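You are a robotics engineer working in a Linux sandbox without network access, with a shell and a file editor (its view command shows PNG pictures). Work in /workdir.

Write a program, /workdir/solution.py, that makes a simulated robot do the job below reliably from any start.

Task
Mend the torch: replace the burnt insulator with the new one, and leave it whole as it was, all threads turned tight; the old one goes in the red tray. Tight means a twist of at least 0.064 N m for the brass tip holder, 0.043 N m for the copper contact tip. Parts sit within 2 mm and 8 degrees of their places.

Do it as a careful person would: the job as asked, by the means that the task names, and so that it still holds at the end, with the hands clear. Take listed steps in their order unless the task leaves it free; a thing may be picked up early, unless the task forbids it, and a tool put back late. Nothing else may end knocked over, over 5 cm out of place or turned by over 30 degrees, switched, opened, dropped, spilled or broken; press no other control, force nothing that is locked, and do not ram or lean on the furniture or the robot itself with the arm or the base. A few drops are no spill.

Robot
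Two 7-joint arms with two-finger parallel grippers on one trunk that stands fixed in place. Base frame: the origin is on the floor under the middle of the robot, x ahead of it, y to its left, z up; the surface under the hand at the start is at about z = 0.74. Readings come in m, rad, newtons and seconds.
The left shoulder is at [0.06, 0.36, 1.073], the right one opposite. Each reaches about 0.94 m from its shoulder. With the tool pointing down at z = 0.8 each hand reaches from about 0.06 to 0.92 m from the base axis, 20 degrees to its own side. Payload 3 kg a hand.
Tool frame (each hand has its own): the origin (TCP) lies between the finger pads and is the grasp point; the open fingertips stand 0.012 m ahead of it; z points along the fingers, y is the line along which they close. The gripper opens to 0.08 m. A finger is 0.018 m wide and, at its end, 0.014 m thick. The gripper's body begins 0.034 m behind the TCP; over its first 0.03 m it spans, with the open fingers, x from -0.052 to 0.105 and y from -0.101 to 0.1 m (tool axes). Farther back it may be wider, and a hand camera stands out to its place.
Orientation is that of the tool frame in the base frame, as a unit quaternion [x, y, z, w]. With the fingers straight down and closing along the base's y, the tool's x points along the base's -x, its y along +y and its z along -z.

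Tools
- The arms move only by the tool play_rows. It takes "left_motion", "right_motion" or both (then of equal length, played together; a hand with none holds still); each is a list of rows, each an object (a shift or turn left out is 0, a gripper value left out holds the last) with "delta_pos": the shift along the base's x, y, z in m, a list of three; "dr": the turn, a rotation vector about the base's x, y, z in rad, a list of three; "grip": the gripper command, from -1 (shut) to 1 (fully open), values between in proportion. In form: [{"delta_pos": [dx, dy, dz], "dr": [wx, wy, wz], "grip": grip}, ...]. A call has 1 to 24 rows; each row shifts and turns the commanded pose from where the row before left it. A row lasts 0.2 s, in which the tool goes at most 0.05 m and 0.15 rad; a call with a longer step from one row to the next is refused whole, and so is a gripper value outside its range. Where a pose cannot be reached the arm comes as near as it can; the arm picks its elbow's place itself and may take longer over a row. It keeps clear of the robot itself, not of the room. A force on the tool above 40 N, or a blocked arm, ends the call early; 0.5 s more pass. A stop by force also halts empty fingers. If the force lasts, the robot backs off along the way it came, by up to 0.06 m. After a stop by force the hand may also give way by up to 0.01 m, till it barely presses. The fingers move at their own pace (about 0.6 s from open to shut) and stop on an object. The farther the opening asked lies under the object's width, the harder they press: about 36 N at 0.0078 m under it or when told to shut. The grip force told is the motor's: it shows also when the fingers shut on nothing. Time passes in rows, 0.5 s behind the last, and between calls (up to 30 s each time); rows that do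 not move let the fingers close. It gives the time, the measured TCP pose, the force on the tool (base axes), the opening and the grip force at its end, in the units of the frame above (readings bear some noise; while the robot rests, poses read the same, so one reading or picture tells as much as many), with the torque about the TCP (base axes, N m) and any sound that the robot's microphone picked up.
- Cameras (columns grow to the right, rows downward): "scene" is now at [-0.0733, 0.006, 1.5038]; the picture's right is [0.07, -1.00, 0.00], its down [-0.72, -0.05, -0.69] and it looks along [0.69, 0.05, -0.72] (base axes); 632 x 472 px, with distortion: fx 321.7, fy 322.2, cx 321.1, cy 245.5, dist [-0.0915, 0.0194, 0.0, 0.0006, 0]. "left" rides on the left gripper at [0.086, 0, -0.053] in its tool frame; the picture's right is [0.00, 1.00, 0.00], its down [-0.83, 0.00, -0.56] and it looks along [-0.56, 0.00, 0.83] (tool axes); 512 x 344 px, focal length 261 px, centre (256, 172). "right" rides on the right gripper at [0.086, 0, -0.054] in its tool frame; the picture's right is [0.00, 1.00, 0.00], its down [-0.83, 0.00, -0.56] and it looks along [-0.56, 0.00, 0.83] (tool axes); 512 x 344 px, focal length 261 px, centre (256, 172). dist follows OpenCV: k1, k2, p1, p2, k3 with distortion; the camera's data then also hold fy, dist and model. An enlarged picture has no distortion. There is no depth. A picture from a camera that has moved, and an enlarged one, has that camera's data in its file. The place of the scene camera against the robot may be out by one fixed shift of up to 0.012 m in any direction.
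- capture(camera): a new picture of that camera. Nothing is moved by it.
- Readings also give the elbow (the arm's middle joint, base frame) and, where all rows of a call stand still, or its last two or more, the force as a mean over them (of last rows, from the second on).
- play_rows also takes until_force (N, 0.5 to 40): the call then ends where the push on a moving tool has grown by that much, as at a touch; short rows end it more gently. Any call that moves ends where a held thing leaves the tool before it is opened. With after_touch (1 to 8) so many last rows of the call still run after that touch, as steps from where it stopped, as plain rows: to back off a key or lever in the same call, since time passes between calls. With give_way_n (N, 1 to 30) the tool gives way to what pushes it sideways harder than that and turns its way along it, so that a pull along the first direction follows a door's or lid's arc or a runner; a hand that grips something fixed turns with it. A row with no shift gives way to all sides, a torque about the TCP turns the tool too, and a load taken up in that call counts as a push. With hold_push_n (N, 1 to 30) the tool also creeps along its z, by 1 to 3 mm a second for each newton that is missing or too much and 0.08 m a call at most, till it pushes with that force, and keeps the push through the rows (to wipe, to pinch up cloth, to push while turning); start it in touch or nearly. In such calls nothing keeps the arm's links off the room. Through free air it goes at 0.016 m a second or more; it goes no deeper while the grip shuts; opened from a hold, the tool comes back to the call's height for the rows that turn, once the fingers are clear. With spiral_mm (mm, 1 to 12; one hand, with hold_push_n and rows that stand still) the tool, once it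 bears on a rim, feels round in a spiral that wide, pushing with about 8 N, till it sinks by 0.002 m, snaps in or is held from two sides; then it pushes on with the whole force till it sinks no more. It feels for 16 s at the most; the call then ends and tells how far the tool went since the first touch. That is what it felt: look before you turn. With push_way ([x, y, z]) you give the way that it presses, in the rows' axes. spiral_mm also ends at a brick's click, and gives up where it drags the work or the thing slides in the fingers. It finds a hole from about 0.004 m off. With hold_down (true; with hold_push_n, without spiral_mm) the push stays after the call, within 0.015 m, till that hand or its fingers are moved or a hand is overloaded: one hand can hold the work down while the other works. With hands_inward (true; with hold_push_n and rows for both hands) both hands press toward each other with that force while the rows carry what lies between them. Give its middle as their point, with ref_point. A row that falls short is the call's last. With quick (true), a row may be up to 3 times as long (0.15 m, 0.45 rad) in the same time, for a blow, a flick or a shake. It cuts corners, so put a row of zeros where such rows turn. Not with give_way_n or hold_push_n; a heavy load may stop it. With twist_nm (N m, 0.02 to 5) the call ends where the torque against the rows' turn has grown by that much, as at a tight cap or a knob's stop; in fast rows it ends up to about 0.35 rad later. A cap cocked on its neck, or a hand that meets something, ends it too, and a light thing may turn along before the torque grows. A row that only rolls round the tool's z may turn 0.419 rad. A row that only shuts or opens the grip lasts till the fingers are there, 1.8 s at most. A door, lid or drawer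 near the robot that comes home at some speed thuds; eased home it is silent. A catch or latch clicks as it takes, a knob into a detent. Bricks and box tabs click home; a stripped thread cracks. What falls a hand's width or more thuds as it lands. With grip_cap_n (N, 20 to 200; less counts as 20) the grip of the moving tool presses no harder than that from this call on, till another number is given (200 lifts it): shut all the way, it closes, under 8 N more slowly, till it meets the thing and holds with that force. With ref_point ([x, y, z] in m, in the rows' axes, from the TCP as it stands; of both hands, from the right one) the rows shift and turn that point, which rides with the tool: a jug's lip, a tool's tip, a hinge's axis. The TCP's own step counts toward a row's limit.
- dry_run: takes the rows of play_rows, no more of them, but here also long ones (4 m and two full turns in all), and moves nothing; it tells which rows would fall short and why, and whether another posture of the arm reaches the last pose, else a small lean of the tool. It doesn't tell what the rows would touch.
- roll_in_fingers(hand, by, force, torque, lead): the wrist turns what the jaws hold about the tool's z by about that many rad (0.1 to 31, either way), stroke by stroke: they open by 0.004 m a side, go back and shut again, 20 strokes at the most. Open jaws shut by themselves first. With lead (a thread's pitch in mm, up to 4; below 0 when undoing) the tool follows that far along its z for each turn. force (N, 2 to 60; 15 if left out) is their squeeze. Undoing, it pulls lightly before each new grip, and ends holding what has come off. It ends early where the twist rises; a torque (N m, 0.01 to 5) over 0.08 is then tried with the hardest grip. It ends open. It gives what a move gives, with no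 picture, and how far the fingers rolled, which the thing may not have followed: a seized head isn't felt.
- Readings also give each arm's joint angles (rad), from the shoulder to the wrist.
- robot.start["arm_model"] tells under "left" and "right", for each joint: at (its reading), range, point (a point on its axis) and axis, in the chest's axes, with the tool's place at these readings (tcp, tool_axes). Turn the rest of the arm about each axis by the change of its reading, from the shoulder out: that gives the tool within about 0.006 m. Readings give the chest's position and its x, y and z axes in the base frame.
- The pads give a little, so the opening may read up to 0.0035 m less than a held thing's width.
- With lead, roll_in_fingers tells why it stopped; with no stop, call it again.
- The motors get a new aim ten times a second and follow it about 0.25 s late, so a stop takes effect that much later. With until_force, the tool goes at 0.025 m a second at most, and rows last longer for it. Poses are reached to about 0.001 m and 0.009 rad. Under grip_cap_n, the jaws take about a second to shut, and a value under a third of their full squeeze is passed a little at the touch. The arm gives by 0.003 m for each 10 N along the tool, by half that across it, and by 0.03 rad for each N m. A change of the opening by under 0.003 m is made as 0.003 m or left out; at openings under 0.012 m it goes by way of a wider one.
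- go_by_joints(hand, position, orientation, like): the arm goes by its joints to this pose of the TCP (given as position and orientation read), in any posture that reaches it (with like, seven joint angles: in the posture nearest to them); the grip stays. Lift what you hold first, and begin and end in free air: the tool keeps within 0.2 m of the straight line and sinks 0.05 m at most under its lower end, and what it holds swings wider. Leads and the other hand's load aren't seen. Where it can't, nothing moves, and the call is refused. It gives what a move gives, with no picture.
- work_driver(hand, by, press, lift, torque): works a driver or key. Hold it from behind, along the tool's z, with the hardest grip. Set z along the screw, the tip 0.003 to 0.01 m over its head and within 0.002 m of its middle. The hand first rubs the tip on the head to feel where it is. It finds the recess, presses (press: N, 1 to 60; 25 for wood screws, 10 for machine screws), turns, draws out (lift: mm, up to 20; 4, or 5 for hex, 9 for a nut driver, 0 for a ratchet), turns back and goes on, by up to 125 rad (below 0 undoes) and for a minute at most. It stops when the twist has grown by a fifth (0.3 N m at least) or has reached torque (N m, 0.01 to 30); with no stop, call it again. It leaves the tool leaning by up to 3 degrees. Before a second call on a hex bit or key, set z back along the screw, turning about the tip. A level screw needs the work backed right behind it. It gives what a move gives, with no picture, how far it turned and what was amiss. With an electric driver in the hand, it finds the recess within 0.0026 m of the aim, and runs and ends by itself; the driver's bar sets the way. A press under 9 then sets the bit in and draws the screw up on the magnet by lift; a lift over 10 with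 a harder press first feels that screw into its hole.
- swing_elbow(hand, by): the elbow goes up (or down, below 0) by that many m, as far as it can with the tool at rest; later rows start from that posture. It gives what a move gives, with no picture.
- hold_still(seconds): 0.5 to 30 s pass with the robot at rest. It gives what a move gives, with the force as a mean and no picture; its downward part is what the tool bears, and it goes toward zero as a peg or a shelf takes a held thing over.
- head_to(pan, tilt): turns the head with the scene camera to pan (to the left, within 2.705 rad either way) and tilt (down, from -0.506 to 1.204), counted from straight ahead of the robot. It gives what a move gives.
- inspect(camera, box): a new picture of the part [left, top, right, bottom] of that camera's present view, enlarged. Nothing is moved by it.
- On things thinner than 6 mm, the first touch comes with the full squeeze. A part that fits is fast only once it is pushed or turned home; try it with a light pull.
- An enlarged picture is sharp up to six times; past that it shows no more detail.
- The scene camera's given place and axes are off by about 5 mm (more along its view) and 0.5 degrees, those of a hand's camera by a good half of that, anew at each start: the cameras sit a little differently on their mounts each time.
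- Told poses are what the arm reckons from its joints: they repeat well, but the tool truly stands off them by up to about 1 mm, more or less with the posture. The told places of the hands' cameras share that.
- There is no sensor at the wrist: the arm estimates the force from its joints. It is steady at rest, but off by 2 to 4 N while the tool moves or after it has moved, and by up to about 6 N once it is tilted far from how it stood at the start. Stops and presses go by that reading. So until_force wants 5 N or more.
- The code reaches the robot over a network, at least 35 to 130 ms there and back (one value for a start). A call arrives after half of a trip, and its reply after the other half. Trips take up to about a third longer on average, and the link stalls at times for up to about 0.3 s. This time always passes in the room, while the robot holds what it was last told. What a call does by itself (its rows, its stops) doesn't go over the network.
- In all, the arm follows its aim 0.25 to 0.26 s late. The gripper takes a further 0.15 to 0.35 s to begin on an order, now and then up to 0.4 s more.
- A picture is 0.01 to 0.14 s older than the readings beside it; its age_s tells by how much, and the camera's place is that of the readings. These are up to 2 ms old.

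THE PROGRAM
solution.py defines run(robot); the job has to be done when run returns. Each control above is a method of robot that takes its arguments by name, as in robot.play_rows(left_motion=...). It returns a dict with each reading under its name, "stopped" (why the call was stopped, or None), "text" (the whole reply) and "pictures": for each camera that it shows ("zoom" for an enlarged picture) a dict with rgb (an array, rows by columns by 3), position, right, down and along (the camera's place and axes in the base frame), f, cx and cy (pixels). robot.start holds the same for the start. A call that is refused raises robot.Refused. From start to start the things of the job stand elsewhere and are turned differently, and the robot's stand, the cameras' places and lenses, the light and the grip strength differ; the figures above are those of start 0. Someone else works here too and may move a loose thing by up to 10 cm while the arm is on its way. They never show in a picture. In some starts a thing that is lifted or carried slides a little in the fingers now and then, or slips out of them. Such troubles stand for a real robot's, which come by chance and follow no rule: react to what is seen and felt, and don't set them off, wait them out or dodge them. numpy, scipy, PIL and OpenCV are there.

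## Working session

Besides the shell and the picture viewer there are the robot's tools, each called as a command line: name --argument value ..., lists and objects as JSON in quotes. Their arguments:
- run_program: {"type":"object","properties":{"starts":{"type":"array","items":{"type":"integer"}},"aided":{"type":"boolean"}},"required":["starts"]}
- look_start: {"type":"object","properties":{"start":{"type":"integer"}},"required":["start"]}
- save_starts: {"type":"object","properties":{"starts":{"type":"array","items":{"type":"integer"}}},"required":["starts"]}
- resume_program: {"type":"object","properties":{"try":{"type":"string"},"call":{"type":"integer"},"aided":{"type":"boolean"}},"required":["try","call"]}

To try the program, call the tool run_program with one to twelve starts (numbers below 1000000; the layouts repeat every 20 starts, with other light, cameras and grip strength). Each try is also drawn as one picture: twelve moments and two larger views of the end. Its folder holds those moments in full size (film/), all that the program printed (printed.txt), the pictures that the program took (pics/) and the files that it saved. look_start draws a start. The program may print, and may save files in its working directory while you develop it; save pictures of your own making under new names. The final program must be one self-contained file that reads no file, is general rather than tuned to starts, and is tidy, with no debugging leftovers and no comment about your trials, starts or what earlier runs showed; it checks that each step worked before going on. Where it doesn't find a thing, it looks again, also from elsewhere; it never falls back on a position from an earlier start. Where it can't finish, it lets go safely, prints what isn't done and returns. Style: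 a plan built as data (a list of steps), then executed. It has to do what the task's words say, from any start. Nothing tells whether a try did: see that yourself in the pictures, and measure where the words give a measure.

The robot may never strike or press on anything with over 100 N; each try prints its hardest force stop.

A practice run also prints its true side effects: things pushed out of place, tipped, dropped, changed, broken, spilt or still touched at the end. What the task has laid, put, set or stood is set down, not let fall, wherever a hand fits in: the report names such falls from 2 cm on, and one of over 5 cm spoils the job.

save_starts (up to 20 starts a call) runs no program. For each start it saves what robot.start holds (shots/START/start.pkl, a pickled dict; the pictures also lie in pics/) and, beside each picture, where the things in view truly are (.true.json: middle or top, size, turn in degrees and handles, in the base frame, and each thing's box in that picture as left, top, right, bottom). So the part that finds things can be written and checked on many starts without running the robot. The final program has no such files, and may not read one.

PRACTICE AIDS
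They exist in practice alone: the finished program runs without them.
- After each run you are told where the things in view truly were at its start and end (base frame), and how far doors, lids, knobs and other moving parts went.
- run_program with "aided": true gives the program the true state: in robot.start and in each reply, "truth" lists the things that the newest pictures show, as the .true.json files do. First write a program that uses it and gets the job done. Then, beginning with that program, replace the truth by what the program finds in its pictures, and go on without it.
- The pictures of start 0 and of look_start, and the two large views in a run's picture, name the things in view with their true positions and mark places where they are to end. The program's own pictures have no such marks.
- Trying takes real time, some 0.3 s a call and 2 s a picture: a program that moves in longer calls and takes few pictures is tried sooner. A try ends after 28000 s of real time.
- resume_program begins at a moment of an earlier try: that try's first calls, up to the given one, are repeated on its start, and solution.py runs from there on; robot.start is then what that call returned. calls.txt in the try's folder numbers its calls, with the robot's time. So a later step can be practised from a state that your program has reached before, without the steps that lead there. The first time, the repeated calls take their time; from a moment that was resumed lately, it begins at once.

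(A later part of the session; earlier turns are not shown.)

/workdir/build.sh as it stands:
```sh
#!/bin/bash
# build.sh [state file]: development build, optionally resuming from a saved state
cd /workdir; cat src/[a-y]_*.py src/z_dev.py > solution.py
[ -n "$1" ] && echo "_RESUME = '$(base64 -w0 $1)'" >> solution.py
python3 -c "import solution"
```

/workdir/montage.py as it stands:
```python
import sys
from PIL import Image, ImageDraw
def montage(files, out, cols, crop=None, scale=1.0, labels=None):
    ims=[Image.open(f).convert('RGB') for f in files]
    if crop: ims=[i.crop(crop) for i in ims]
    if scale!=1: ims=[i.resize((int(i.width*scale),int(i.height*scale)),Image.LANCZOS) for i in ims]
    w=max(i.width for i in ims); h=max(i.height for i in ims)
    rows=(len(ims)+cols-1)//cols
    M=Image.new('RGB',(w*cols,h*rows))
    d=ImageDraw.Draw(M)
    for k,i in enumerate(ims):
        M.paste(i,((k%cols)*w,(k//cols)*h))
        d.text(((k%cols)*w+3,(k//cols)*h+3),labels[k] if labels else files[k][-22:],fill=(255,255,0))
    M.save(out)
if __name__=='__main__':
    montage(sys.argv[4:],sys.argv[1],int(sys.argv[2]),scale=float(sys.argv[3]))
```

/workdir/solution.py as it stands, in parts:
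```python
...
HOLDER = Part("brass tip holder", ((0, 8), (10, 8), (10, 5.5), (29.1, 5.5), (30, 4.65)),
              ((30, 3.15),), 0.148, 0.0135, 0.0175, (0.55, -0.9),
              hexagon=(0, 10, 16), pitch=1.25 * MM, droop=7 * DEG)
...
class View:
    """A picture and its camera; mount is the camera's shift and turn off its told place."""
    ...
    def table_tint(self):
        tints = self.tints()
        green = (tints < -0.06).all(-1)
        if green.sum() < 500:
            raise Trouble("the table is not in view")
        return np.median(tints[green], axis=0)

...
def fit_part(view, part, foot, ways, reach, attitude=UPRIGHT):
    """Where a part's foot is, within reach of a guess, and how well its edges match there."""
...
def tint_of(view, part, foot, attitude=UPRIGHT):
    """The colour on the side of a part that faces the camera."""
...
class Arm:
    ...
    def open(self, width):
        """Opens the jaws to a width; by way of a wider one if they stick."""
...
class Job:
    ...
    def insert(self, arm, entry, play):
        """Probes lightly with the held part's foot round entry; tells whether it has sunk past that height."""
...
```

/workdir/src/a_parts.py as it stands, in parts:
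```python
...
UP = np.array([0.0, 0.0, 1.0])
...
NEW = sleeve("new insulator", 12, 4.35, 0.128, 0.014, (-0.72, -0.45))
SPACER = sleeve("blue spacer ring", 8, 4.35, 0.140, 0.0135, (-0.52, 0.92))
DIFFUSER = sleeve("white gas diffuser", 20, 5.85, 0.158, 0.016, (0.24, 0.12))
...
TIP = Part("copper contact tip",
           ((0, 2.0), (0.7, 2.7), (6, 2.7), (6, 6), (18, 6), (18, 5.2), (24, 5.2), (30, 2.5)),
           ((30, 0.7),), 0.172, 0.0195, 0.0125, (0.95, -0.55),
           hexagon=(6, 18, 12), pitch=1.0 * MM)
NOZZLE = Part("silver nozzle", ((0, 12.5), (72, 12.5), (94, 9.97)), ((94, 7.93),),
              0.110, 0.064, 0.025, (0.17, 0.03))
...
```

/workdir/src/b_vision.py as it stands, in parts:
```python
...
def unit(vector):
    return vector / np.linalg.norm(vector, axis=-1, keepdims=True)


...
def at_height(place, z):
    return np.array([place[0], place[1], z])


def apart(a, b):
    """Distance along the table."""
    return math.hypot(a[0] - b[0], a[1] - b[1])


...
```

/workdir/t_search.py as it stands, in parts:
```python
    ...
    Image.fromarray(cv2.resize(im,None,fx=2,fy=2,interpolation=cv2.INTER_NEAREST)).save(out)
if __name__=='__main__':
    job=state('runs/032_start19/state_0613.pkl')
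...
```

run_program --starts '[1000,1001,1002,1003,1004,1005,1006,1007,1008,1009,1010,1011]' --aided false

```text
start 1000: the program ran to its end; ended at 953 s after 697 calls; force stops 0; side effects: none; picture: runs/048_start1000/film.png
truly, at the start (base frame, m): new insulator middle [0.547, 0.158, 0.746], turned 47.0 degrees; copper contact tip middle [0.55, 0.02, 0.927], turned -90.0 degrees; silver nozzle middle [0.55, 0.02, 0.897], turned -90.0 degrees; mig scrap top [0.537, -0.125, 0.744], turned 152.0 degrees; torch leaflet middle [0.843, 0.087, 0.873], turned -79.0 degrees; grooved yellow roller middle [0.593, 0.33, 0.746], turned -90.0 degrees; red tray middle [0.537, -0.125, 0.752], turned 152.0 degrees; grooved yellow roller middle [0.525, 0.33, 0.746], turned -90.0 degrees; red axle cap middle [0.661, 0.4, 0.746], turned -90.0 degrees; grooved blue roller middle [0.593, 0.4, 0.746], turned -90.0 degrees; plain black roller middle [0.525, 0.4, 0.746], turned -90.0 degrees
truly, at the end (base frame, m): silver nozzle middle [0.55, 0.02, 0.897], turned -90.0 degrees; burnt insulator middle [0.541, -0.123, 0.75], turned -90.0 degrees; mig scrap top [0.537, -0.125, 0.744], turned 152.0 degrees; grooved blue roller middle [0.525, 0.47, 0.746], turned -90.0 degrees; plain black roller middle [0.525, 0.4, 0.746], turned -90.0 degrees
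The torch is mended.

start 1001: the program ran to its end; ended at 1164 s after 799 calls; force stops 0; side effects: none; picture: runs/048_start1001/film.png
truly, at the start (base frame, m): new insulator middle [0.671, 0.208, 0.746], turned 147.0 degrees; copper contact tip middle [0.6, 0.12, 0.927], turned -90.0 degrees; silver nozzle middle [0.6, 0.12, 0.897], turned -90.0 degrees; mig scrap top [0.555, 0.051, 0.744], turned -154.0 degrees
truly, at the end (base frame, m): copper contact tip middle [0.6, 0.12, 0.927], turned 120.0 degrees; silver nozzle middle [0.6, 0.12, 0.897], turned -61.0 degrees; burnt insulator middle [0.56, 0.051, 0.75], turned -45.0 degrees; mig scrap top [0.555, 0.051, 0.744], turned -154.0 degrees
Trying again: the silver nozzle has left the left hand.
The torch is mended.

start 1002: the program ran to its end; ended at 994 s after 690 calls; force stops 0; side effects: none; picture: runs/048_start1002/film.png
truly, at the start (base frame, m): new insulator middle [0.554, -0.243, 0.746], turned 84.0 degrees; copper contact tip middle [0.55, -0.08, 0.927], turned -90.0 degrees; silver nozzle middle [0.55, -0.08, 0.897], turned -90.0 degrees; mig scrap top [0.471, -0.06, 0.744], turned 44.0 degrees; grooved yellow roller middle [0.525, 0.23, 0.746], turned -90.0 degrees; grooved yellow roller middle [0.593, 0.23, 0.746], turned -90.0 degrees
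truly, at the end (base frame, m): copper contact tip middle [0.55, -0.08, 0.927], turned -121.0 degrees; silver nozzle middle [0.55, -0.08, 0.897], turned -90.0 degrees; burnt insulator middle [0.477, -0.059, 0.75], turned -98.0 degrees; mig scrap top [0.471, -0.06, 0.744], turned 44.0 degrees; grooved blue roller middle [0.525, 0.37, 0.746], turned -90.0 degrees; drive gear middle [0.525, 0.61, 0.75], turned -90.0 degrees
Trying again: the blue spacer ring is no longer where it stood.
The torch is mended.

start 1003: the program ran to its end; ended at 1068 s after 752 calls; force stops 0; side effects: none; picture: runs/048_start1003/film.png
truly, at the start (base frame, m): new insulator middle [0.56, 0.188, 0.746], turned 93.0 degrees; copper contact tip middle [0.55, 0.07, 0.927], turned -90.0 degrees; silver nozzle middle [0.55, 0.07, 0.897], turned -90.0 degrees; mig scrap top [0.568, -0.104, 0.744], turned 74.0 degrees; grooved yellow roller middle [0.525, 0.38, 0.746], turned -90.0 degrees; grooved yellow roller middle [0.593, 0.38, 0.746], turned -90.0 degrees; plain black roller middle [0.525, 0.45, 0.746], turned -90.0 degrees; grooved blue roller middle [0.593, 0.45, 0.746], turned -90.0 degrees; grooved blue roller middle [0.525, 0.52, 0.746], turned -90.0 degrees; red axle cap middle [0.661, 0.45, 0.746], turned -90.0 degrees
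truly, at the end (base frame, m): silver nozzle middle [0.55, 0.07, 0.897], turned -90.0 degrees; burnt insulator middle [0.573, -0.102, 0.75], turned -44.0 degrees; mig scrap top [0.568, -0.104, 0.744], turned 74.0 degrees; plain black roller middle [0.525, 0.45, 0.746], turned -90.0 degrees; grooved blue roller middle [0.525, 0.52, 0.746], turned -90.0 degrees; grooved yellow roller middle [0.525, 0.38, 0.746], turned -90.0 degrees
Trying again: the new insulator is no longer where it stood.
The torch is mended.

start 1004: the program ran to its end; ended at 1074 s after 735 calls; force stops 1, the hardest at 40 N; side effects: none; picture: runs/048_start1004/film.png
truly, at the start (base frame, m): new insulator middle [0.534, 0.049, 0.746], turned 3.0 degrees; silver nozzle middle [0.55, 0.12, 0.897], turned -90.0 degrees; mig scrap top [0.57, -0.048, 0.744], turned -63.0 degrees; grooved yellow roller middle [0.525, 0.43, 0.746], turned -90.0 degrees; grooved yellow roller middle [0.593, 0.43, 0.746], turned -90.0 degrees; long plain rib middle [0.602, -0.39, 0.77], turned -90.0 degrees
truly, at the end (base frame, m): silver nozzle middle [0.55, 0.12, 0.897], turned -90.0 degrees; burnt insulator middle [0.574, -0.048, 0.75], turned -120.0 degrees; mig scrap top [0.57, -0.048, 0.744], turned -63.0 degrees; plain black roller middle [0.525, 0.5, 0.746], turned -90.0 degrees; grooved yellow roller middle [0.525, 0.43, 0.746], turned -90.0 degrees; grooved blue roller middle [0.525, 0.57, 0.746], turned -90.0 degrees
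The torch is mended.

start 1005: the program ran to its end; ended at 1084 s after 738 calls; force stops 0; side effects: none; picture: runs/048_start1005/film.png
truly, at the start (base frame, m): new insulator middle [0.662, -0.024, 0.746], turned 152.0 degrees; copper contact tip middle [0.55, 0.12, 0.927], turned -90.0 degrees; silver nozzle middle [0.55, 0.12, 0.897], turned -90.0 degrees; mig scrap top [0.538, -0.028, 0.744], turned -73.0 degrees
truly, at the end (base frame, m): copper contact tip middle [0.55, 0.12, 0.927], turned -120.0 degrees; silver nozzle middle [0.551, 0.12, 0.897], turned -90.0 degrees; burnt insulator middle [0.543, -0.026, 0.75], turned -117.0 degrees; mig scrap top [0.538, -0.028, 0.744], turned -73.0 degrees; plain black roller middle [0.525, 0.5, 0.746], turned -90.0 degrees; grooved yellow roller middle [0.525, 0.43, 0.746], turned -90.0 degrees; grooved blue roller middle [0.525, 0.57, 0.746], turned -90.0 degrees
Trying again: the white gas diffuser has left the left hand.
Trying again: the brass tip holder has left the left hand.
The torch is mended.

start 1006: the program ran to its end; ended at 976 s after 688 calls; force stops 0; side effects: none; picture: runs/048_start1006/film.png
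truly, at the start (base frame, m): new insulator middle [0.621, 0.109, 0.746], turned -72.0 degrees; copper contact tip middle [0.55, 0.02, 0.927], turned -90.0 degrees; silver nozzle middle [0.55, 0.02, 0.897], turned -90.0 degrees; mig scrap top [0.532, -0.096, 0.744], turned -99.0 degrees
truly, at the end (base frame, m): silver nozzle middle [0.55, 0.02, 0.897], turned -90.0 degrees; burnt insulator middle [0.537, -0.094, 0.75], turned -45.0 degrees; mig scrap top [0.532, -0.096, 0.744], turned -99.0 degrees; grooved blue roller middle [0.525, 0.47, 0.746], turned -90.0 degrees; plain black roller middle [0.525, 0.4, 0.746], turned -90.0 degrees
The torch is mended.

start 1007: the program ran to its end; ended at 999 s after 691 calls; force stops 0; side effects: none; picture: runs/048_start1007/film.png
truly, at the start (base frame, m): new insulator middle [0.558, -0.006, 0.746], turned 0.0 degrees; copper contact tip middle [0.6, -0.08, 0.927], turned -90.0 degrees; silver nozzle middle [0.6, -0.08, 0.897], turned -90.0 degrees; mig scrap top [0.678, -0.253, 0.744], turned -90.0 degrees; grooved yellow roller middle [0.575, 0.23, 0.746], turned -90.0 degrees; grooved yellow roller middle [0.643, 0.23, 0.746], turned -90.0 degrees; plain black roller middle [0.575, 0.3, 0.746], turned -90.0 degrees; red tray middle [0.678, -0.253, 0.752], turned -90.0 degrees
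truly, at the end (base frame, m): silver nozzle middle [0.6, -0.08, 0.897], turned -90.0 degrees; burnt insulator middle [0.682, -0.251, 0.75], turned -150.0 degrees; mig scrap top [0.678, -0.253, 0.744], turned -90.0 degrees
Trying again: the blue spacer ring is no longer where it stood.
The torch is mended.

start 1008: the program ran to its end; ended at 959 s after 675 calls; force stops 0; side effects: none; picture: runs/048_start1008/film.png
truly, at the start (base frame, m): new insulator middle [0.499, -0.026, 0.746], turned 130.0 degrees; copper contact tip middle [0.55, 0.02, 0.927], turned -90.0 degrees; silver nozzle middle [0.55, 0.02, 0.897], turned -90.0 degrees; mig scrap top [0.605, -0.151, 0.744], turned -81.0 degrees; grooved yellow roller middle [0.593, 0.33, 0.746], turned -90.0 degrees; grooved yellow roller middle [0.525, 0.33, 0.746], turned -90.0 degrees; red axle cap middle [0.661, 0.4, 0.746], turned -90.0 degrees; grooved blue roller middle [0.593, 0.4, 0.746], turned -90.0 degrees
truly, at the end (base frame, m): silver nozzle middle [0.55, 0.02, 0.897], turned -90.0 degrees; burnt insulator middle [0.609, -0.151, 0.75], turned -135.0 degrees; mig scrap top [0.605, -0.151, 0.744], turned -81.0 degrees; grooved blue roller middle [0.525, 0.47, 0.746], turned -90.0 degrees; plain black roller middle [0.525, 0.4, 0.746], turned -90.0 degrees; long plain rib middle [0.602, -0.49, 0.77], turned -90.0 degrees
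The torch is mended.

start 1009: the program ran to its end; ended at 769 s after 552 calls; force stops 0; side effects: none; picture: runs/048_start1009/film.png
truly, at the start (base frame, m): new insulator middle [0.675, -0.034, 0.746], turned 74.0 degrees; copper contact tip middle [0.55, 0.12, 0.927], turned -90.0 degrees; silver nozzle middle [0.55, 0.12, 0.897], turned -90.0 degrees; mig scrap top [0.45, 0.043, 0.744], turned 154.0 degrees; grooved yellow roller middle [0.593, 0.43, 0.746], turned -90.0 degrees
truly, at the end (base frame, m): new insulator middle [0.55, 0.12, 0.874], turned 73.0 degrees; blue spacer ring middle [0.55, 0.12, 0.884], turned -44.0 degrees; white gas diffuser middle [0.43, 0.202, 0.75], turned -91.0 degrees; brass tip holder middle [0.55, 0.12, 0.903], turned -143.0 degrees; copper contact tip middle [0.573, 0.295, 0.761], turned -120.0 degrees; silver nozzle middle [0.401, 0.51, 0.787], turned -90.0 degrees; burnt insulator middle [0.455, 0.043, 0.75], turned -72.0 degrees; mig scrap top [0.45, 0.043, 0.744], turned 154.0 degrees; plain black roller middle [0.525, 0.5, 0.746], turned -90.0 degrees; grooved yellow roller middle [0.525, 0.43, 0.746], turned -90.0 degrees; grooved blue roller middle [0.525, 0.57, 0.746], turned -90.0 degrees
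Stopped: the brass tip holder does not come tight. Not done: screw the tip holder tight; fit the diffuser; screw the contact tip tight; push the nozzle on; check the tray; take the hands away

start 1010: the program ran to its end; ended at 1108 s after 790 calls; force stops 0; side effects: none; picture: runs/048_start1010/film.png
truly, at the start (base frame, m): new insulator middle [0.53, 0.012, 0.746], turned 7.0 degrees; copper contact tip middle [0.6, -0.03, 0.927], turned -90.0 degrees; silver nozzle middle [0.6, -0.03, 0.897], turned -90.0 degrees; mig scrap top [0.611, -0.224, 0.744], turned 161.0 degrees; red tray middle [0.611, -0.224, 0.752], turned 161.0 degrees
truly, at the end (base frame, m): silver nozzle middle [0.6, -0.03, 0.897], turned -90.0 degrees; burnt insulator middle [0.616, -0.223, 0.75], turned -89.0 degrees; mig scrap top [0.611, -0.224, 0.744], turned 161.0 degrees
Trying again: the new insulator has slid in the fingers.
Trying again: the new insulator has left the left hand.
Trying again: the copper contact tip has slid in the fingers.
The torch is mended.

start 1011: the program ran to its end; ended at 1073 s after 723 calls; force stops 0; side effects: none; picture: runs/048_start1011/film.png
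truly, at the start (base frame, m): new insulator middle [0.517, 0.097, 0.746], turned -1.0 degrees; copper contact tip middle [0.55, 0.02, 0.927], turned -90.0 degrees; silver nozzle middle [0.55, 0.02, 0.897], turned -90.0 degrees; mig scrap top [0.602, -0.144, 0.744], turned -114.0 degrees
truly, at the end (base frame, m): silver nozzle middle [0.55, 0.02, 0.897], turned -89.0 degrees; burnt insulator middle [0.606, -0.143, 0.75], turned -61.0 degrees; mig scrap top [0.602, -0.144, 0.744], turned -114.0 degrees; grooved blue roller middle [0.525, 0.47, 0.746], turned -90.0 degrees; plain black roller middle [0.525, 0.4, 0.746], turned -90.0 degrees
Trying again: the blue spacer ring is no longer where it stood.
The torch is mended.
```

```bash
cd /workdir; ls runs/048_start1009/pics | grep zoom.png | tail -24 | tr '\n' ' '; echo; tail -75 runs/048_start1009/calls.txt | awk '{printf "%s:%s ", $1, $4}'; f=$(ls runs/048_start1009/pics/*zoom.png | tail -16); python3 montage.py pics/m.png 4 0.75 $f
```

```text
375_zoom.png 380_zoom.png 387_zoom.png 401_zoom.png 408_zoom.png 411_zoom.png 414_zoom.png 422_zoom.png 436_zoom.png 444_zoom.png 447_zoom.png 450_zoom.png 458_zoom.png 523_zoom.png 530_zoom.png 537_zoom.png 546_zoom.png 548_zoom.png 555_zoom.png 564_zoom.png 571_zoom.png 581_zoom.png 590_zoom.png 599_zoom.png 
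478:play_rows 479:play_rows 480:play_rows 481:inspect 482:play_rows 483:play_rows 484:play_rows 485:play_rows 486:play_rows 487:play_rows 488:inspect 489:play_rows 490:play_rows 491:play_rows 492:play_rows 493:play_rows 494:play_rows 495:play_rows 496:inspect 497:play_rows 498:inspect 499:play_rows 500:play_rows 501:play_rows 502:play_rows 503:play_rows 504:play_rows 505:inspect 506:play_rows 507:play_rows 508:play_rows 509:play_rows 510:play_rows 511:play_rows 512:play_rows 513:play_rows 514:inspect 515:play_rows 516:play_rows 517:play_rows 518:play_rows 519:play_rows 520:play_rows 521:inspect 522:play_rows 523:play_rows 524:play_rows 525:play_rows 526:play_rows 527:play_rows 528:play_rows 529:play_rows 530:inspect 531:play_rows 532:play_rows 533:play_rows 534:play_rows 535:play_rows 536:play_rows 537:play_rows 538:play_rows 539:inspect 540:play_rows 541:play_rows 542:play_rows 543:play_rows 544:play_rows 545:play_rows 546:play_rows 547:play_rows 548:inspect 549:play_rows 550:play_rows 551:play_rows 552:play_rows 
```

View /workdir/pics/m.png

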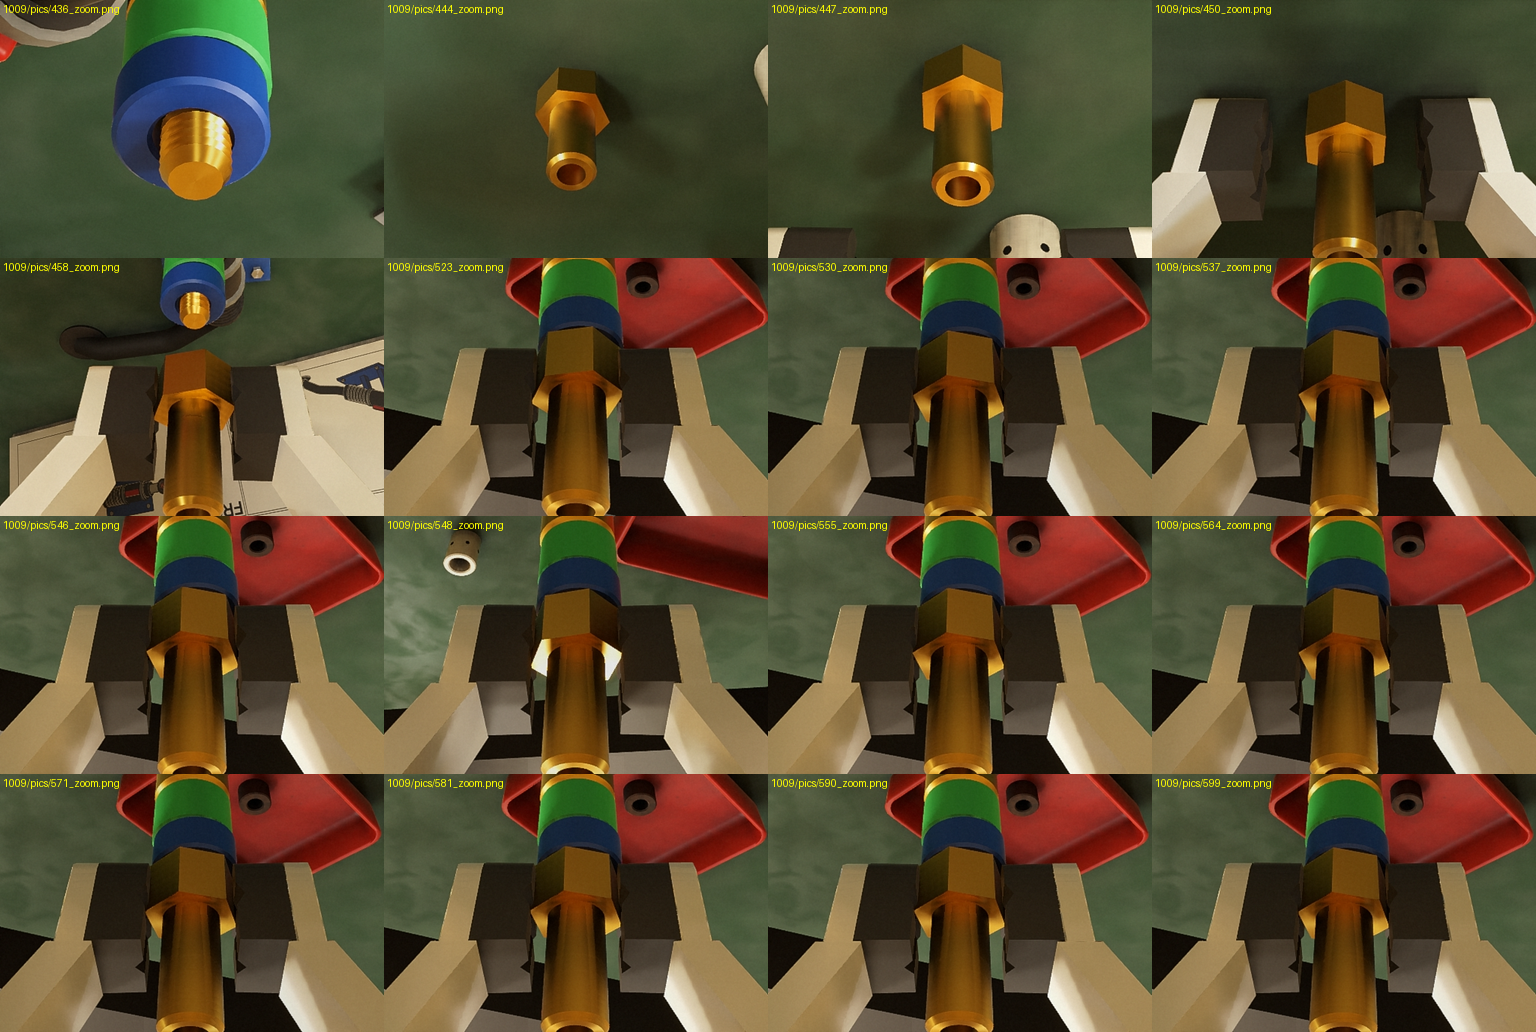

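```bash
cd /workdir; cat devlib.py | head -30; grep -h -B3 "spins" runs/044_start*/log.txt | grep "sight holder" | sed -E 's/.*match=([0-9.]+) tint=([0-9.]+).*/\1,\2/' | tr '\n' ' '; echo; for f in runs/04[4]_start*/log.txt runs/034*/log.txt; do sed -n '/screw the tip holder tight/,/fit the diffuser/p' $f | grep -E "sight holder" | tail -n +4 | sed -E 's/.*match=([0-9.]+) tint=([0-9.]+).*/\1,\2/' | tr '\n' ' '; echo; done
```

```text
import numpy as np, math, pickle
from scipy.spatial.transform import Rotation as Rot
np.set_printoptions(precision=4, suppress=True, linewidth=160)
DOWN = np.array([[-1.,0,0],[0,1,0],[0,0,-1]])
def down(yaw=0.0):
    return Rot.from_euler('z', yaw).as_matrix() @ DOWN
def grip_of(w): return float(np.clip(w/0.04-1,-1,1))
class Bot:
    def __init__(s, robot):
        s.r=robot; s.last=dict(robot.start)
        if 'left_position' not in s.last: s.upd(robot.hold_still(seconds=0.5))
        s.cp={h:s.pos(h) for h in ('left','right')}; s.cR={h:s.R(h) for h in ('left','right')}
    def upd(s, r):
        s.last.update(r); s.rep=r; return r
    def pos(s,h): return np.array(s.last[h+'_position'],float)
    def R(s,h): return Rot.from_quat(s.last[h+'_orientation']).as_matrix()
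    def st(s,h,tag=''):
        l=s.last
        e=Rot.from_matrix(s.R(h)@DOWN.T).as_rotvec()
        print(f"{tag:14s} t={l['time_s']} p={s.pos(h)} rv={np.round(e,3)} F={l[h+'_contact_force']} T={l[h+'_wrist_torque']} o={l[h+'_opening']} g={l[h+'_grasp_force']} stop={str(l.get('stopped'))[:70]}")
        if hasattr(s,'rep'): s.extra()
    def extra(s):
        known=('time_s','left_','right_','chest','head pan')
        x=[x for x in s.rep['text'].split('\n') if not x.startswith(known) and 'joints allow' not in x and not x.startswith('stopped')]
        if x: print('   >>',x)
    def rows(s,h,rows,**k):
        return s.upd(s.r.play_rows(**{h+'_motion':rows},**k))
    def move(s,h,p=None,R=None,grip=None,step=0.04,rstep=0.14,tail=0,**k):
        p0,R0=s.cp[h],s.cR[h]
        dp=np.zeros(3) if p is None else np.array(p,float)-p0
0.55,0.11 0.55,0.12 0.64,0.08 0.61,0.13 0.52,0.09 0.63,0.07 0.61,0.05 0.5,0.07 0.54,0.09 0.5,0.05 0.55,0.18 0.58,0.07 0.62,0.12 0.63,0.09 0.58,0.13 0.4,0.09 0.66,0.15 0.59,0.12 0.65,0.07 0.6,0.12 0.6,0.08 0.58,0.08 0.59,0.13 0.6,0.12 0.52,0.07 0.54,0.06 0.55,0.05 0.55,0.05 0.54,0.13 0.63,0.1 0.53,0.12 0.63,0.15 0.6,0.1 0.65,0.1 0.62,0.08 0.65,0.13 0.49,0.1 0.58,0.09 0.57,0.07 0.55,0.09 0.57,0.1 0.67,0.08 0.58,0.12 0.62,0.14 
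0.55,0.11 0.55,0.12 0.64,0.08 0.61,0.13 0.6,0.05 
0.54,0.09 0.49,0.07 0.52,0.09 0.63,0.07 0.61,0.05 0.5,0.07 0.65,0.1 
0.54,0.09 0.5,0.05 0.55,0.18 0.58,0.07 0.53,0.11 
0.62,0.12 0.63,0.09 0.58,0.13 0.4,0.09 0.54,0.05 
0.66,0.15 0.59,0.12 0.65,0.07 0.6,0.12 0.58,0.05 
0.6,0.08 0.58,0.08 0.59,0.13 0.6,0.12 0.37,0.07 
0.52,0.07 0.54,0.06 0.55,0.05 0.55,0.05 0.58,0.04 
0.54,0.13 0.63,0.1 0.53,0.12 0.63,0.15 0.56,0.06 
0.6,0.1 0.65,0.1 0.62,0.08 0.65,0.13 0.57,0.05 
0.49,0.1 0.58,0.09 0.57,0.07 0.55,0.09 0.58,0.08 

0.57,0.1 0.67,0.08 0.58,0.12 0.62,0.14 0.55,0.09 
0.68,0.05 0.65,0.11 0.65,0.06 0.66,0.08 0.62,0.07 
0.59,0.08 0.68,0.09 0.63,0.04 0.66,0.11 0.63,0.1 
0.57,0.09 0.54,0.11 0.58,0.05 0.54,0.13 0.63,0.11 
0.59,0.17 0.57,0.08 0.58,0.14 0.55,0.1 0.63,0.06 
0.53,0.07 0.55,0.1 0.49,0.04 0.59,0.08 0.61,0.04 
0.54,0.06 0.53,0.08 0.57,0.06 0.45,0.12 0.61,0.06 
0.67,0.07 0.68,0.05 0.69,0.05 0.68,0.03 0.63,0.07 
0.62,0.1 0.62,0.07 0.54,0.03 0.62,0.1 0.63,0.03 
0.55,0.1 0.51,0.09 0.56,0.12 0.59,0.12 0.58,0.02 
0.51,0.05 0.59,0.11 0.65,0.04 0.57,0.11 0.59,0.1 
0.58,0.1 0.62,0.1 0.56,0.03 0.59,0.11 0.62,0.17 
```

```bash
cd /workdir; cat runs/048_start1009/pics/523_zoom.json; ls runs/048_start1009/pics | head -30 | tr '\n' ' '; cat > /tmp/t.py <<'EOF'
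import sys, json, glob, numpy as np
sys.path.insert(0,'/workdir')
from solution import *
from PIL import Image
def load(f):
    d=json.load(open(f.replace('.png','.json'))); d['rgb']=np.array(Image.open(f).convert('RGB')); return d
R='runs/048_start1009/pics/'
for f in sorted(glob.glob(R+'*_left.png'))[:8]:
    print(f, View(load(f)).table_tint())
tint=View(load(sorted(glob.glob(R+'*_left.png'))[1])).table_tint()
for n in (444,447,450,523,530,537,546,548,555,564,571,581,590,599):
    v=View(load(R+f'{n}_zoom.png'))
    if n>500:
        foot,m=fit_part(v,HOLDER,np.array([0.55,0.12,0.888]),(v.axes[:,0],v.axes[:,1]),0.004)
        print(n,np.round(foot*1e3,1),round(m,2),np.round(tint_of(v,HOLDER,foot)-tint,2), round(np.linalg.norm(tint_of(v,HOLDER,foot)-tint-HOLDER.tint),2))
EOF
python3 /tmp/t.py
```

```text
{"position": [0.6282, 0.1527, 0.9572], "right": [0.3865, -0.9223, -0.0023], "down": [-0.761, -0.3204, 0.5642], "along": [-0.5211, -0.2164, -0.8257], "f": 669.5, "cx": 263.7, "cy": -97.6, "age_s": 0.016}000_left.json 000_left.png 000_right.json 000_right.png 000_scene.json 000_scene.png 003_scene.json 003_scene.png 004_zoom.json 004_zoom.png 007_zoom.json 007_zoom.png 010_zoom.json 010_zoom.png 012_zoom.json 012_zoom.png 015_zoom.json 015_zoom.png 017_zoom.json 017_zoom.png 019_zoom.json 019_zoom.png 021_zoom.json 021_zoom.png 024_zoom.json 024_zoom.png 026_zoom.json 026_zoom.png 029_zoom.json 029_zoom.png runs/048_start1009/pics/000_left.png [-0.15391445 -0.36007488]
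runs/048_start1009/pics/034_left.png [-0.1387124 -0.380697 ]
runs/048_start1009/pics/075_left.png [-0.1512909  -0.36929393]
runs/048_start1009/pics/077_left.png [-0.15286732 -0.36886525]
runs/048_start1009/pics/081_left.png [-0.13426161 -0.39463782]
runs/048_start1009/pics/101_left.png [-0.15992093 -0.36706066]
runs/048_start1009/pics/187_left.png [-0.1526823  -0.36789453]
runs/048_start1009/pics/224_left.png [-0.1404829 -0.381155 ]
523 [546.3 119.5 890.5] 0.59 [ 0.59 -0.98] 0.09
530 [546.5 119.5 890.3] 0.59 [ 0.58 -0.96] 0.07
537 [546.5 119.5 890.3] 0.6 [ 0.58 -0.95] 0.06
546 [546.3 119.5 890.5] 0.59 [ 0.57 -0.94] 0.05
548 [546.6 120.8 890.4] 0.62 [ 0.59 -0.96] 0.07
555 [546.4 119.6 890.3] 0.61 [ 0.58 -0.94] 0.05
564 [546.5 119.6 890.3] 0.6 [ 0.58 -0.95] 0.06
571 [546.5 119.4 890.4] 0.58 [ 0.59 -0.95] 0.06
581 [546.6 119.5 890.2] 0.59 [ 0.58 -0.93] 0.04
590 [546.6 119.5 890.3] 0.59 [ 0.59 -0.93] 0.05
599 [546.6 119.6 890.2] 0.57 [ 0.59 -0.95] 0.06
```

```bash
cd /workdir; ./build.sh
```

```text
(no output)
```

run_program --starts '[1009,1004]' --aided true

```text
start 1009: the program ran to its end; ended at 809 s after 589 calls; force stops 0; side effects: none; picture: runs/049_start1009/film.png
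truly, at the start (base frame, m): new insulator middle [0.675, -0.034, 0.746], turned 74.0 degrees; copper contact tip middle [0.55, 0.12, 0.927], turned -90.0 degrees; silver nozzle middle [0.55, 0.12, 0.897], turned -90.0 degrees; mig scrap top [0.45, 0.043, 0.744], turned 154.0 degrees; grooved yellow roller middle [0.593, 0.43, 0.746], turned -90.0 degrees
truly, at the end (base frame, m): new insulator middle [0.551, 0.12, 0.874], turned 72.0 degrees; blue spacer ring middle [0.551, 0.12, 0.884], turned -165.0 degrees; white gas diffuser middle [0.431, 0.203, 0.75], turned -91.0 degrees; brass tip holder middle [0.55, 0.12, 0.903], turned -115.0 degrees; copper contact tip middle [0.573, 0.295, 0.761], turned -120.0 degrees; silver nozzle middle [0.401, 0.51, 0.787], turned -90.0 degrees; burnt insulator middle [0.454, 0.044, 0.75], turned -90.0 degrees; mig scrap top [0.45, 0.043, 0.744], turned 154.0 degrees; plain black roller middle [0.525, 0.5, 0.746], turned -90.0 degrees; grooved yellow roller middle [0.525, 0.43, 0.746], turned -90.0 degrees; grooved blue roller middle [0.525, 0.57, 0.746], turned -90.0 degrees
Stopped: the brass tip holder does not come tight. Not done: screw the tip holder tight; fit the diffuser; screw the contact tip tight; push the nozzle on; check the tray; take the hands away
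calls 589 time 808.7 real 572

start 1004: the program ran to its end; ended at 999 s after 678 calls; force stops 0; side effects: none; picture: runs/049_start1004/film.png
truly, at the start (base frame, m): new insulator middle [0.534, 0.049, 0.746], turned 3.0 degrees; silver nozzle middle [0.55, 0.12, 0.897], turned -90.0 degrees; mig scrap top [0.57, -0.048, 0.744], turned -63.0 degrees; grooved yellow roller middle [0.525, 0.43, 0.746], turned -90.0 degrees; grooved yellow roller middle [0.593, 0.43, 0.746], turned -90.0 degrees; long plain rib middle [0.602, -0.39, 0.77], turned -90.0 degrees
truly, at the end (base frame, m): silver nozzle middle [0.55, 0.12, 0.897], turned -89.0 degrees; burnt insulator middle [0.574, -0.049, 0.75], turned -120.0 degrees; mig scrap top [0.57, -0.048, 0.744], turned -63.0 degrees; plain black roller middle [0.525, 0.5, 0.746], turned -90.0 degrees; grooved yellow roller middle [0.525, 0.43, 0.746], turned -90.0 degrees; grooved blue roller middle [0.525, 0.57, 0.746], turned -90.0 degrees
The torch is mended.
calls 678 time 998.7 real 707
```

```bash
cd /workdir; sed -n '/fit the new insulator/,$p' runs/049_start1009/log.txt | cut -c1-170; python3 - <<'EOF'
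import pickle, zlib, glob, numpy as np
np.set_printoptions(precision=2, suppress=True)
st=pickle.loads(zlib.decompress(open(sorted(glob.glob('runs/049_start1009/state*'))[0],'rb').read()))
for a in ('left','right'): print(st[a]['axis']*1e3, st[a]['mount']*1e3)
EOF
```

```text
== [330] t=468.6 fit the new insulator
[335] room insula @[676.1 -33.4 754.2] room=22.0 pose=[30. 0.]
[339] sight insula @[675.9 -33.7 740.2] err=[0.9 0.3 0.2] tilt=0 yaw=74.0 match=0.66 tint=0.18 moved=[-0.18 -0.35 0. ]
[342] sight insula @[675.8 -33.3 740.2] err=[0.8 0.7 0.2] tilt=0 yaw=74.0 match=0.63 tint=0.19 moved=[-0.14 0.46 0. ]
[347] sight insula @[675.9 -33.2 740.2] err=[0.9 0.8 0.2] tilt=0 yaw=74.0 match=0.61 tint=0.18 moved=[0.21 0.18 0. ]
[354] in hand insula @[550.4 119.7 908.7] err=[-0.6 0.7 -0.3] tilt=0 yaw=73.0 match=0.48 moved=[0. 0.13 0.13]
[364] probe insula @[550. 120.6 891.2] moved=[ 0.17 0.36 -3. ] force=[ 1.3 -0.4 1.1]
[368] down insula @[550.2 120.2 868.1] short=-0.1 force=[ 2.1 -1.1 0. ]
[372] sight insula @[549.8 120.3 868.3] err=[-1.2 0.3 0.3] tilt=0 yaw=72.0 match=0.23 tint=0.11 moved=[ 0. 0. -2.89]
== [372] t=528.8 fit the spacer
[375] room ring @[420. 254.6 753.7] room=22.0 pose=[-75. 0.]
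[379] sight ring @[419.5 253.9 740.2] err=[-1.5 -1.1 0.2] tilt=0 yaw=-165.0 match=0.64 tint=0.23 moved=[-0.45 -0.7 0. ]
[382] sight ring @[418.7 254.5 740.2] err=[-2.3 -0.5 0.2] tilt=0 yaw=-165.0 match=0.63 tint=0.17 moved=[-0.81 0.59 0. ]
[387] sight ring @[418.9 254.3 740.2] err=[-2.1 -0.7 0.2] tilt=0 yaw=-165.0 match=0.62 tint=0.15 moved=[-0. 0.51 0. ]
[394] in hand ring @[549.3 120.6 908.3] err=[-0.7 0.6 -0.7] tilt=0 yaw=-165.0 match=0.46 moved=[-0. -0.82 0.32]
[400] probe ring @[549.5 120.2 891.6] moved=[-0.34 -0.1 -2.6 ] force=[-0.5 -1.7 0.7]
[404] down ring @[549.6 119.7 880.1] short=-0.1 force=[ 0. -0.7 1.1]
[408] sight ring @[549.8 120.3 879.6] err=[-1.2 0.3 -0.4] tilt=0 yaw=-165.0 match=0.48 tint=0.08 moved=[ 0. 0. -3.58]
== [408] t=577.3 screw the tip holder tight
[412] room holder @[378.9 190.6 753.7] room=22.0 pose=[0. 0.]
[416] sight holder @[378.2 190.9 740.2] err=[-0.8 -0.1 0.2] tilt=0 yaw=-116.0 match=0.55 tint=0.06 moved=[-0.7 0.28 0. ]
[419] sight holder @[377. 190.1 740.2] err=[-2. -0.9 0.2] tilt=0 yaw=-116.0 match=0.59 tint=0.06 moved=[-1.15 -0.73 0. ]
[424] sight holder @[376.6 189.9 740.2] err=[-2.4 -1.1 0.2] tilt=0 yaw=-116.0 match=0.44 tint=0.06 moved=[-1.57 -0.29 0. ]
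[431] in hand holder @[548.8 119.6 909.7] err=[-2.2 -0.4 -0.3] tilt=0 yaw=-116.0 match=0.57 moved=[-0. -0.42 -0.23]
[437] touch holder @[549.7 119.7 893.4] moved=[-0.14 -0.52 0.2 ] force=[ 0.7 -1.3 1.3]
[440] pull holder @[549.7 120.1 906.5] rise=0.0 force=[ 3.8 -7. -7.5]
[493] twist holder opening=16.9 mNm=-60.0 grip=43.8
[494] sight holder @[549.8 120.3 888.1] err=[-0.2 0.3 0.1] tilt=0 yaw=-86.0 match=0.39 tint=0.07 moved=[ 0. 0. -0.02]
[495] twist holder opening=16.9 mNm=-10.0 grip=43.9
[496] sight holder @[549.8 120.3 888.5] err=[-0.2 0.3 0.5] tilt=0 yaw=-115.0 match=0.06 tint=0.11 moved=[0. 0. 0.3]
[502] twist holder opening=16.6 mNm=70.0 grip=43.6
[503] sight holder @[549.8 120.3 886.4] err=[-0.2 0.3 -1.6] tilt=0 yaw=-115.0 match=0.1 tint=0.06 moved=[ 0. 0. -1.73]
[511] twist holder opening=16.6 mNm=250.0 grip=43.4
[512] sight holder @[549.8 120.3 888.2] err=[-0.2 0.3 0.2] tilt=0 yaw=-115.0 match=0.32 tint=0.06 moved=[ 0. 0. -0.]
[513] twist holder opening=17.2 mNm=230.0 grip=44.0
[514] sight holder @[549.8 120.3 886.4] err=[-0.2 0.3 -1.6] tilt=0 yaw=-115.0 match=0.05 tint=0.13 moved=[ 0. 0. -1.77]
[522] twist holder opening=16.6 mNm=70.0 grip=43.8
[523] sight holder @[549.8 120.3 888.1] err=[-0.2 0.3 0.1] tilt=0 yaw=-115.0 match=0.31 tint=0.07 moved=[ 0. 0. -0.01]
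[524] twist holder opening=16.9 mNm=100.0 grip=44.2
[525] sight holder @[549.8 120.3 888.2] err=[-0.2 0.3 0.2] tilt=0 yaw=-115.0 match=0.05 tint=0.11 moved=[0. 0. 0.07]
[531] twist holder opening=16.6 mNm=0.0 grip=44.4
[532] sight holder @[549.8 120.3 887.9] err=[-0.2 0.3 -0.1] tilt=0 yaw=-115.0 match=0.53 tint=0.05 moved=[ 0. 0. -0.21]
[533] twist holder opening=17.0 mNm=130.0 grip=44.0
[534] sight holder @[549.8 120.3 888.9] err=[-0.2 0.3 0.9] tilt=0 yaw=-115.0 match=0.04 tint=0.1 moved=[0. 0. 0.7]
[540] twist holder opening=16.6 mNm=110.0 grip=44.1
[541] sight holder @[549.8 120.3 888.1] err=[-0.2 0.3 0.1] tilt=0 yaw=-115.0 match=0.53 tint=0.06 moved=[ 0. 0. -0.04]
[542] twist holder opening=17.2 mNm=90.0 grip=44.3
[543] sight holder @[549.8 120.3 886.2] err=[-0.2 0.3 -1.8] tilt=0 yaw=-115.0 match=0.03 tint=0.13 moved=[ 0. 0. -1.93]
[551] twist holder opening=16.5 mNm=-40.0 grip=44.0
[552] sight holder @[549.8 120.3 888.1] err=[-0.2 0.3 0.1] tilt=0 yaw=-115.0 match=0.48 tint=0.05 moved=[ 0. 0. -0.08]
[553] twist holder opening=16.9 mNm=270.0 grip=43.6
[554] sight holder @[549.8 120.3 887.3] err=[-0.2 0.3 -0.7] tilt=0 yaw=-115.0 match=0.06 tint=0.1 moved=[ 0. 0. -0.88]
[561] twist holder opening=16.6 mNm=90.0 grip=43.9
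[562] sight holder @[549.8 120.3 888. ] err=[-0.2 0.3 0. ] tilt=0 yaw=-115.0 match=0.37 tint=0.05 moved=[ 0. 0. -0.12]
[563] twist holder opening=16.9 mNm=60.0 grip=44.1
[564] sight holder @[549.8 120.3 888.1] err=[-0.2 0.3 0.1] tilt=0 yaw=-115.0 match=0.06 tint=0.1 moved=[ 0. 0. -0.1]
[572] twist holder opening=16.6 mNm=120.0 grip=44.4
[573] sight holder @[549.8 120.3 888. ] err=[-0.2 0.3 -0. ] tilt=0 yaw=-115.0 match=0.3 tint=0.06 moved=[ 0. 0. -0.2]
[574] twist holder opening=16.9 mNm=0.0 grip=44.3
[575] sight holder @[549.8 120.3 888.3] err=[-0.2 0.3 0.3] tilt=0 yaw=-115.0 match=0.02 tint=0.09 moved=[0. 0. 0.12]
[581] twist holder opening=16.6 mNm=200.0 grip=44.0
[582] sight holder @[549.8 120.3 888. ] err=[-0.2 0.3 0. ] tilt=0 yaw=-115.0 match=0.34 tint=0.07 moved=[ 0. 0. -0.14]
[583] twist holder opening=17.0 mNm=-40.0 grip=43.9
[584] sight holder @[549.8 120.3 886.5] err=[-0.2 0.3 -1.5] tilt=0 yaw=-115.0 match=0.02 tint=0.1 moved=[ 0. 0. -1.64]
[549.82 120.26 740.15] [ 1.23 -3.61  0.75  0.54 -1.86 -0.76]
[549.21 119.38 739.93] [ 3.43  2.87 -0.75  3.18  1.23 -0.44]
```

```bash
cd /workdir; cat > t_axis.py <<'EOF'
import sys, json, glob, re, pickle, zlib, numpy as np
exec(''.join(open(f).read() for f in sorted(glob.glob('src/[a-d]_*.py'))))
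from PIL import Image
from multiprocessing import Pool
def load(f):
    d=json.load(open(f.replace('.png','.json'))); d['rgb']=np.array(Image.open(f).convert('RGB')); return d
P={'insula':NEW,'ring':SPACER,'holder':HOLDER,'diffus':DIFFUSER,'tip':TIP,'nozzle':NOZZLE}
def one(R):
    out=[]
    st=pickle.loads(zlib.decompress(open(sorted(glob.glob(R+'/state*'))[0],'rb').read()))
    ins=[int(l.split()[0]) for l in open(R+'/calls.txt') if 'inspect' in l]
    zs=sorted(glob.glob(R+'/pics/*_zoom.png'), key=lambda f:int(f.split('/')[-1].split('_')[0]))
    if len(ins)!=len(zs): return out
    for l in open(R+'/log.txt'):
        m=re.match(r'\[(\d+)\] sight (\w+) @\[(.*?)\].*match=([-\d.]+).*moved=\[(.*?)\]',l)
        if not m: continue
        foot=np.array(m[3].split(),float)*1e-3; mv=np.array(m[5].split(),float)*1e-3
        if foot[2]<0.8 or int(m[1]) not in ins: continue
        arm=min(('left','right'),key=lambda a:apart(st[a]['axis'],foot))
        part=P[m[2]]; v=View(load(zs[ins.index(int(m[1]))]),st[arm]['mount'])
        guess=at_height(st[arm]['axis'],foot[2]-mv[2]); seat=st[arm]['axis'][2]+part.seat
        reach=max(guess[2]-seat+0.001,0.002)
        f,mt=fit_part(v,part,guess,(UP,unit(at_height(v.axes[:,0],0))),(reach,0.0012))
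        out.append((R[-9:],m[1],m[2],float(m[4]),round(mt,2),round((foot[2]-seat)*1e3,2),round((f[2]-seat)*1e3,2),round(apart(f,guess)*1e3,2)))
    return out
if __name__=='__main__':
    res=sum(Pool(8).map(one,sorted(glob.glob('runs/044_*')+glob.glob('runs/049_*')+glob.glob('runs/034_*'))),[])
    for k in P:
        r=[x for x in res if x[2]==k]; a=np.array([x[3:] for x in r])
        print(k,len(r)); 
        for name,c in zip(('old match','new match','old dz','new dz','side'),a.T): print('   ',name,np.percentile(c,[0,5,50,95,100]).round(2))
    for x in res:
        if abs(x[6])>0.9 or x[4]<0.25: print(x)
EOF
nproc; time python3 t_axis.py
```

```text
2
insula 49
    old match [0.07 0.17 0.27 0.42 0.45]
    new match [0.25 0.25 0.36 0.47 0.5 ]
    old dz [-1.05 -0.5   0.35  0.97  1.03]
    new dz [-1.12 -0.57  0.26  0.95  1.01]
    side [0.   0.01 0.17 0.65 0.81]
ring 49
    old match [0.24 0.25 0.46 0.52 0.52]
    new match [0.42 0.45 0.5  0.54 0.55]
    old dz [-0.77 -0.6   0.18  0.66  1.17]
    new dz [-0.8  -0.64  0.19  0.7   1.18]
    side [0.01 0.03 0.16 0.54 0.61]
holder 161
    old match [0.02 0.06 0.57 0.66 0.69]
    new match [0.52 0.55 0.59 0.67 0.7 ]
    old dz [-1.95 -0.27  0.15  0.55  5.24]
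    new dz [-0.57 -0.25  0.15  0.53  5.2 ]
    side [0.   0.01 0.11 0.7  1.08]
diffus 48
    old match [0.32 0.43 0.6  0.66 0.67]
    new match [0.59 0.6  0.64 0.66 0.67]
    old dz [-1.32 -0.77 -0.32  0.33  0.58]
    new dz [-1.19 -0.77 -0.31  0.35  0.55]
    side [0.   0.01 0.18 0.46 0.76]
tip 48
    old match [0.32 0.33 0.36 0.42 0.42]
    new match [0.34 0.34 0.39 0.42 0.43]
    old dz [-0.22  0.05  0.43  0.76  0.97]
    new dz [-0.21 -0.01  0.4   0.73  1.01]
    side [0.   0.01 0.08 0.21 0.31]
nozzle 51
    old match [0.49 0.51 0.56 0.61 0.62]
    new match [0.51 0.52 0.58 0.62 0.64]
    old dz [-1.12 -0.54  0.15  1.12  1.58]
    new dz [-1.1  -0.53  0.17  1.12  1.58]
    side [0.   0.   0.11 0.36 0.62]
('4_start10', '793', 'nozzle', 0.57, np.float64(0.57), np.float64(0.94), np.float64(0.92), 0.08)
('4_start12', '309', 'insula', 0.23, np.float64(0.27), np.float64(0.84), np.float64(1.0), 0.35)
('4_start12', '676', 'nozzle', 0.56, np.float64(0.56), np.float64(1.17), np.float64(1.16), 0.05)
('4_start13', '404', 'ring', 0.5, np.float64(0.51), np.float64(0.99), np.float64(0.96), 0.07)
('4_start13', '685', 'nozzle', 0.54, np.float64(0.54), np.float64(0.99), np.float64(0.97), 0.04)
('4_start18', '721', 'nozzle', 0.49, np.float64(0.53), np.float64(1.08), np.float64(1.09), 0.34)
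('34_start2', '285', 'ring', 0.47, np.float64(0.48), np.float64(1.17), np.float64(1.18), 0.17)
('34_start3', '673', 'nozzle', 0.54, np.float64(0.55), np.float64(1.4), np.float64(1.36), 0.12)
('34_start3', '675', 'nozzle', 0.52, np.float64(0.64), np.float64(-1.0), np.float64(-0.95), 0.62)
('4_start20', '369', 'insula', 0.44, np.float64(0.46), np.float64(-1.05), np.float64(-1.12), 0.12)
('4_start21', '325', 'insula', 0.27, np.float64(0.27), np.float64(0.97), np.float64(0.99), 0.05)
('4_start24', '533', 'diffus', 0.32, np.float64(0.65), np.float64(-1.32), np.float64(-1.19), 0.76)
('4_start27', '712', 'nozzle', 0.51, np.float64(0.54), np.float64(1.58), np.float64(1.58), 0.34)
('4_start27', '714', 'nozzle', 0.59, np.float64(0.6), np.float64(-1.12), np.float64(-1.1), 0.1)
('4_start48', '364', 'insula', 0.35, np.float64(0.45), np.float64(1.03), np.float64(1.01), 0.24)
('4_start59', '286', 'holder', 0.56, np.float64(0.57), np.float64(5.04), np.float64(5.04), 0.09)
('4_start59', '300', 'holder', 0.55, np.float64(0.56), np.float64(5.24), np.float64(5.2), 0.07)
('start1004', '633', 'tip', 0.35, np.float64(0.42), np.float64(0.97), np.float64(1.01), 0.31)
real	0m12.996s
user	0m23.627s
sys	0m1.076s
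```

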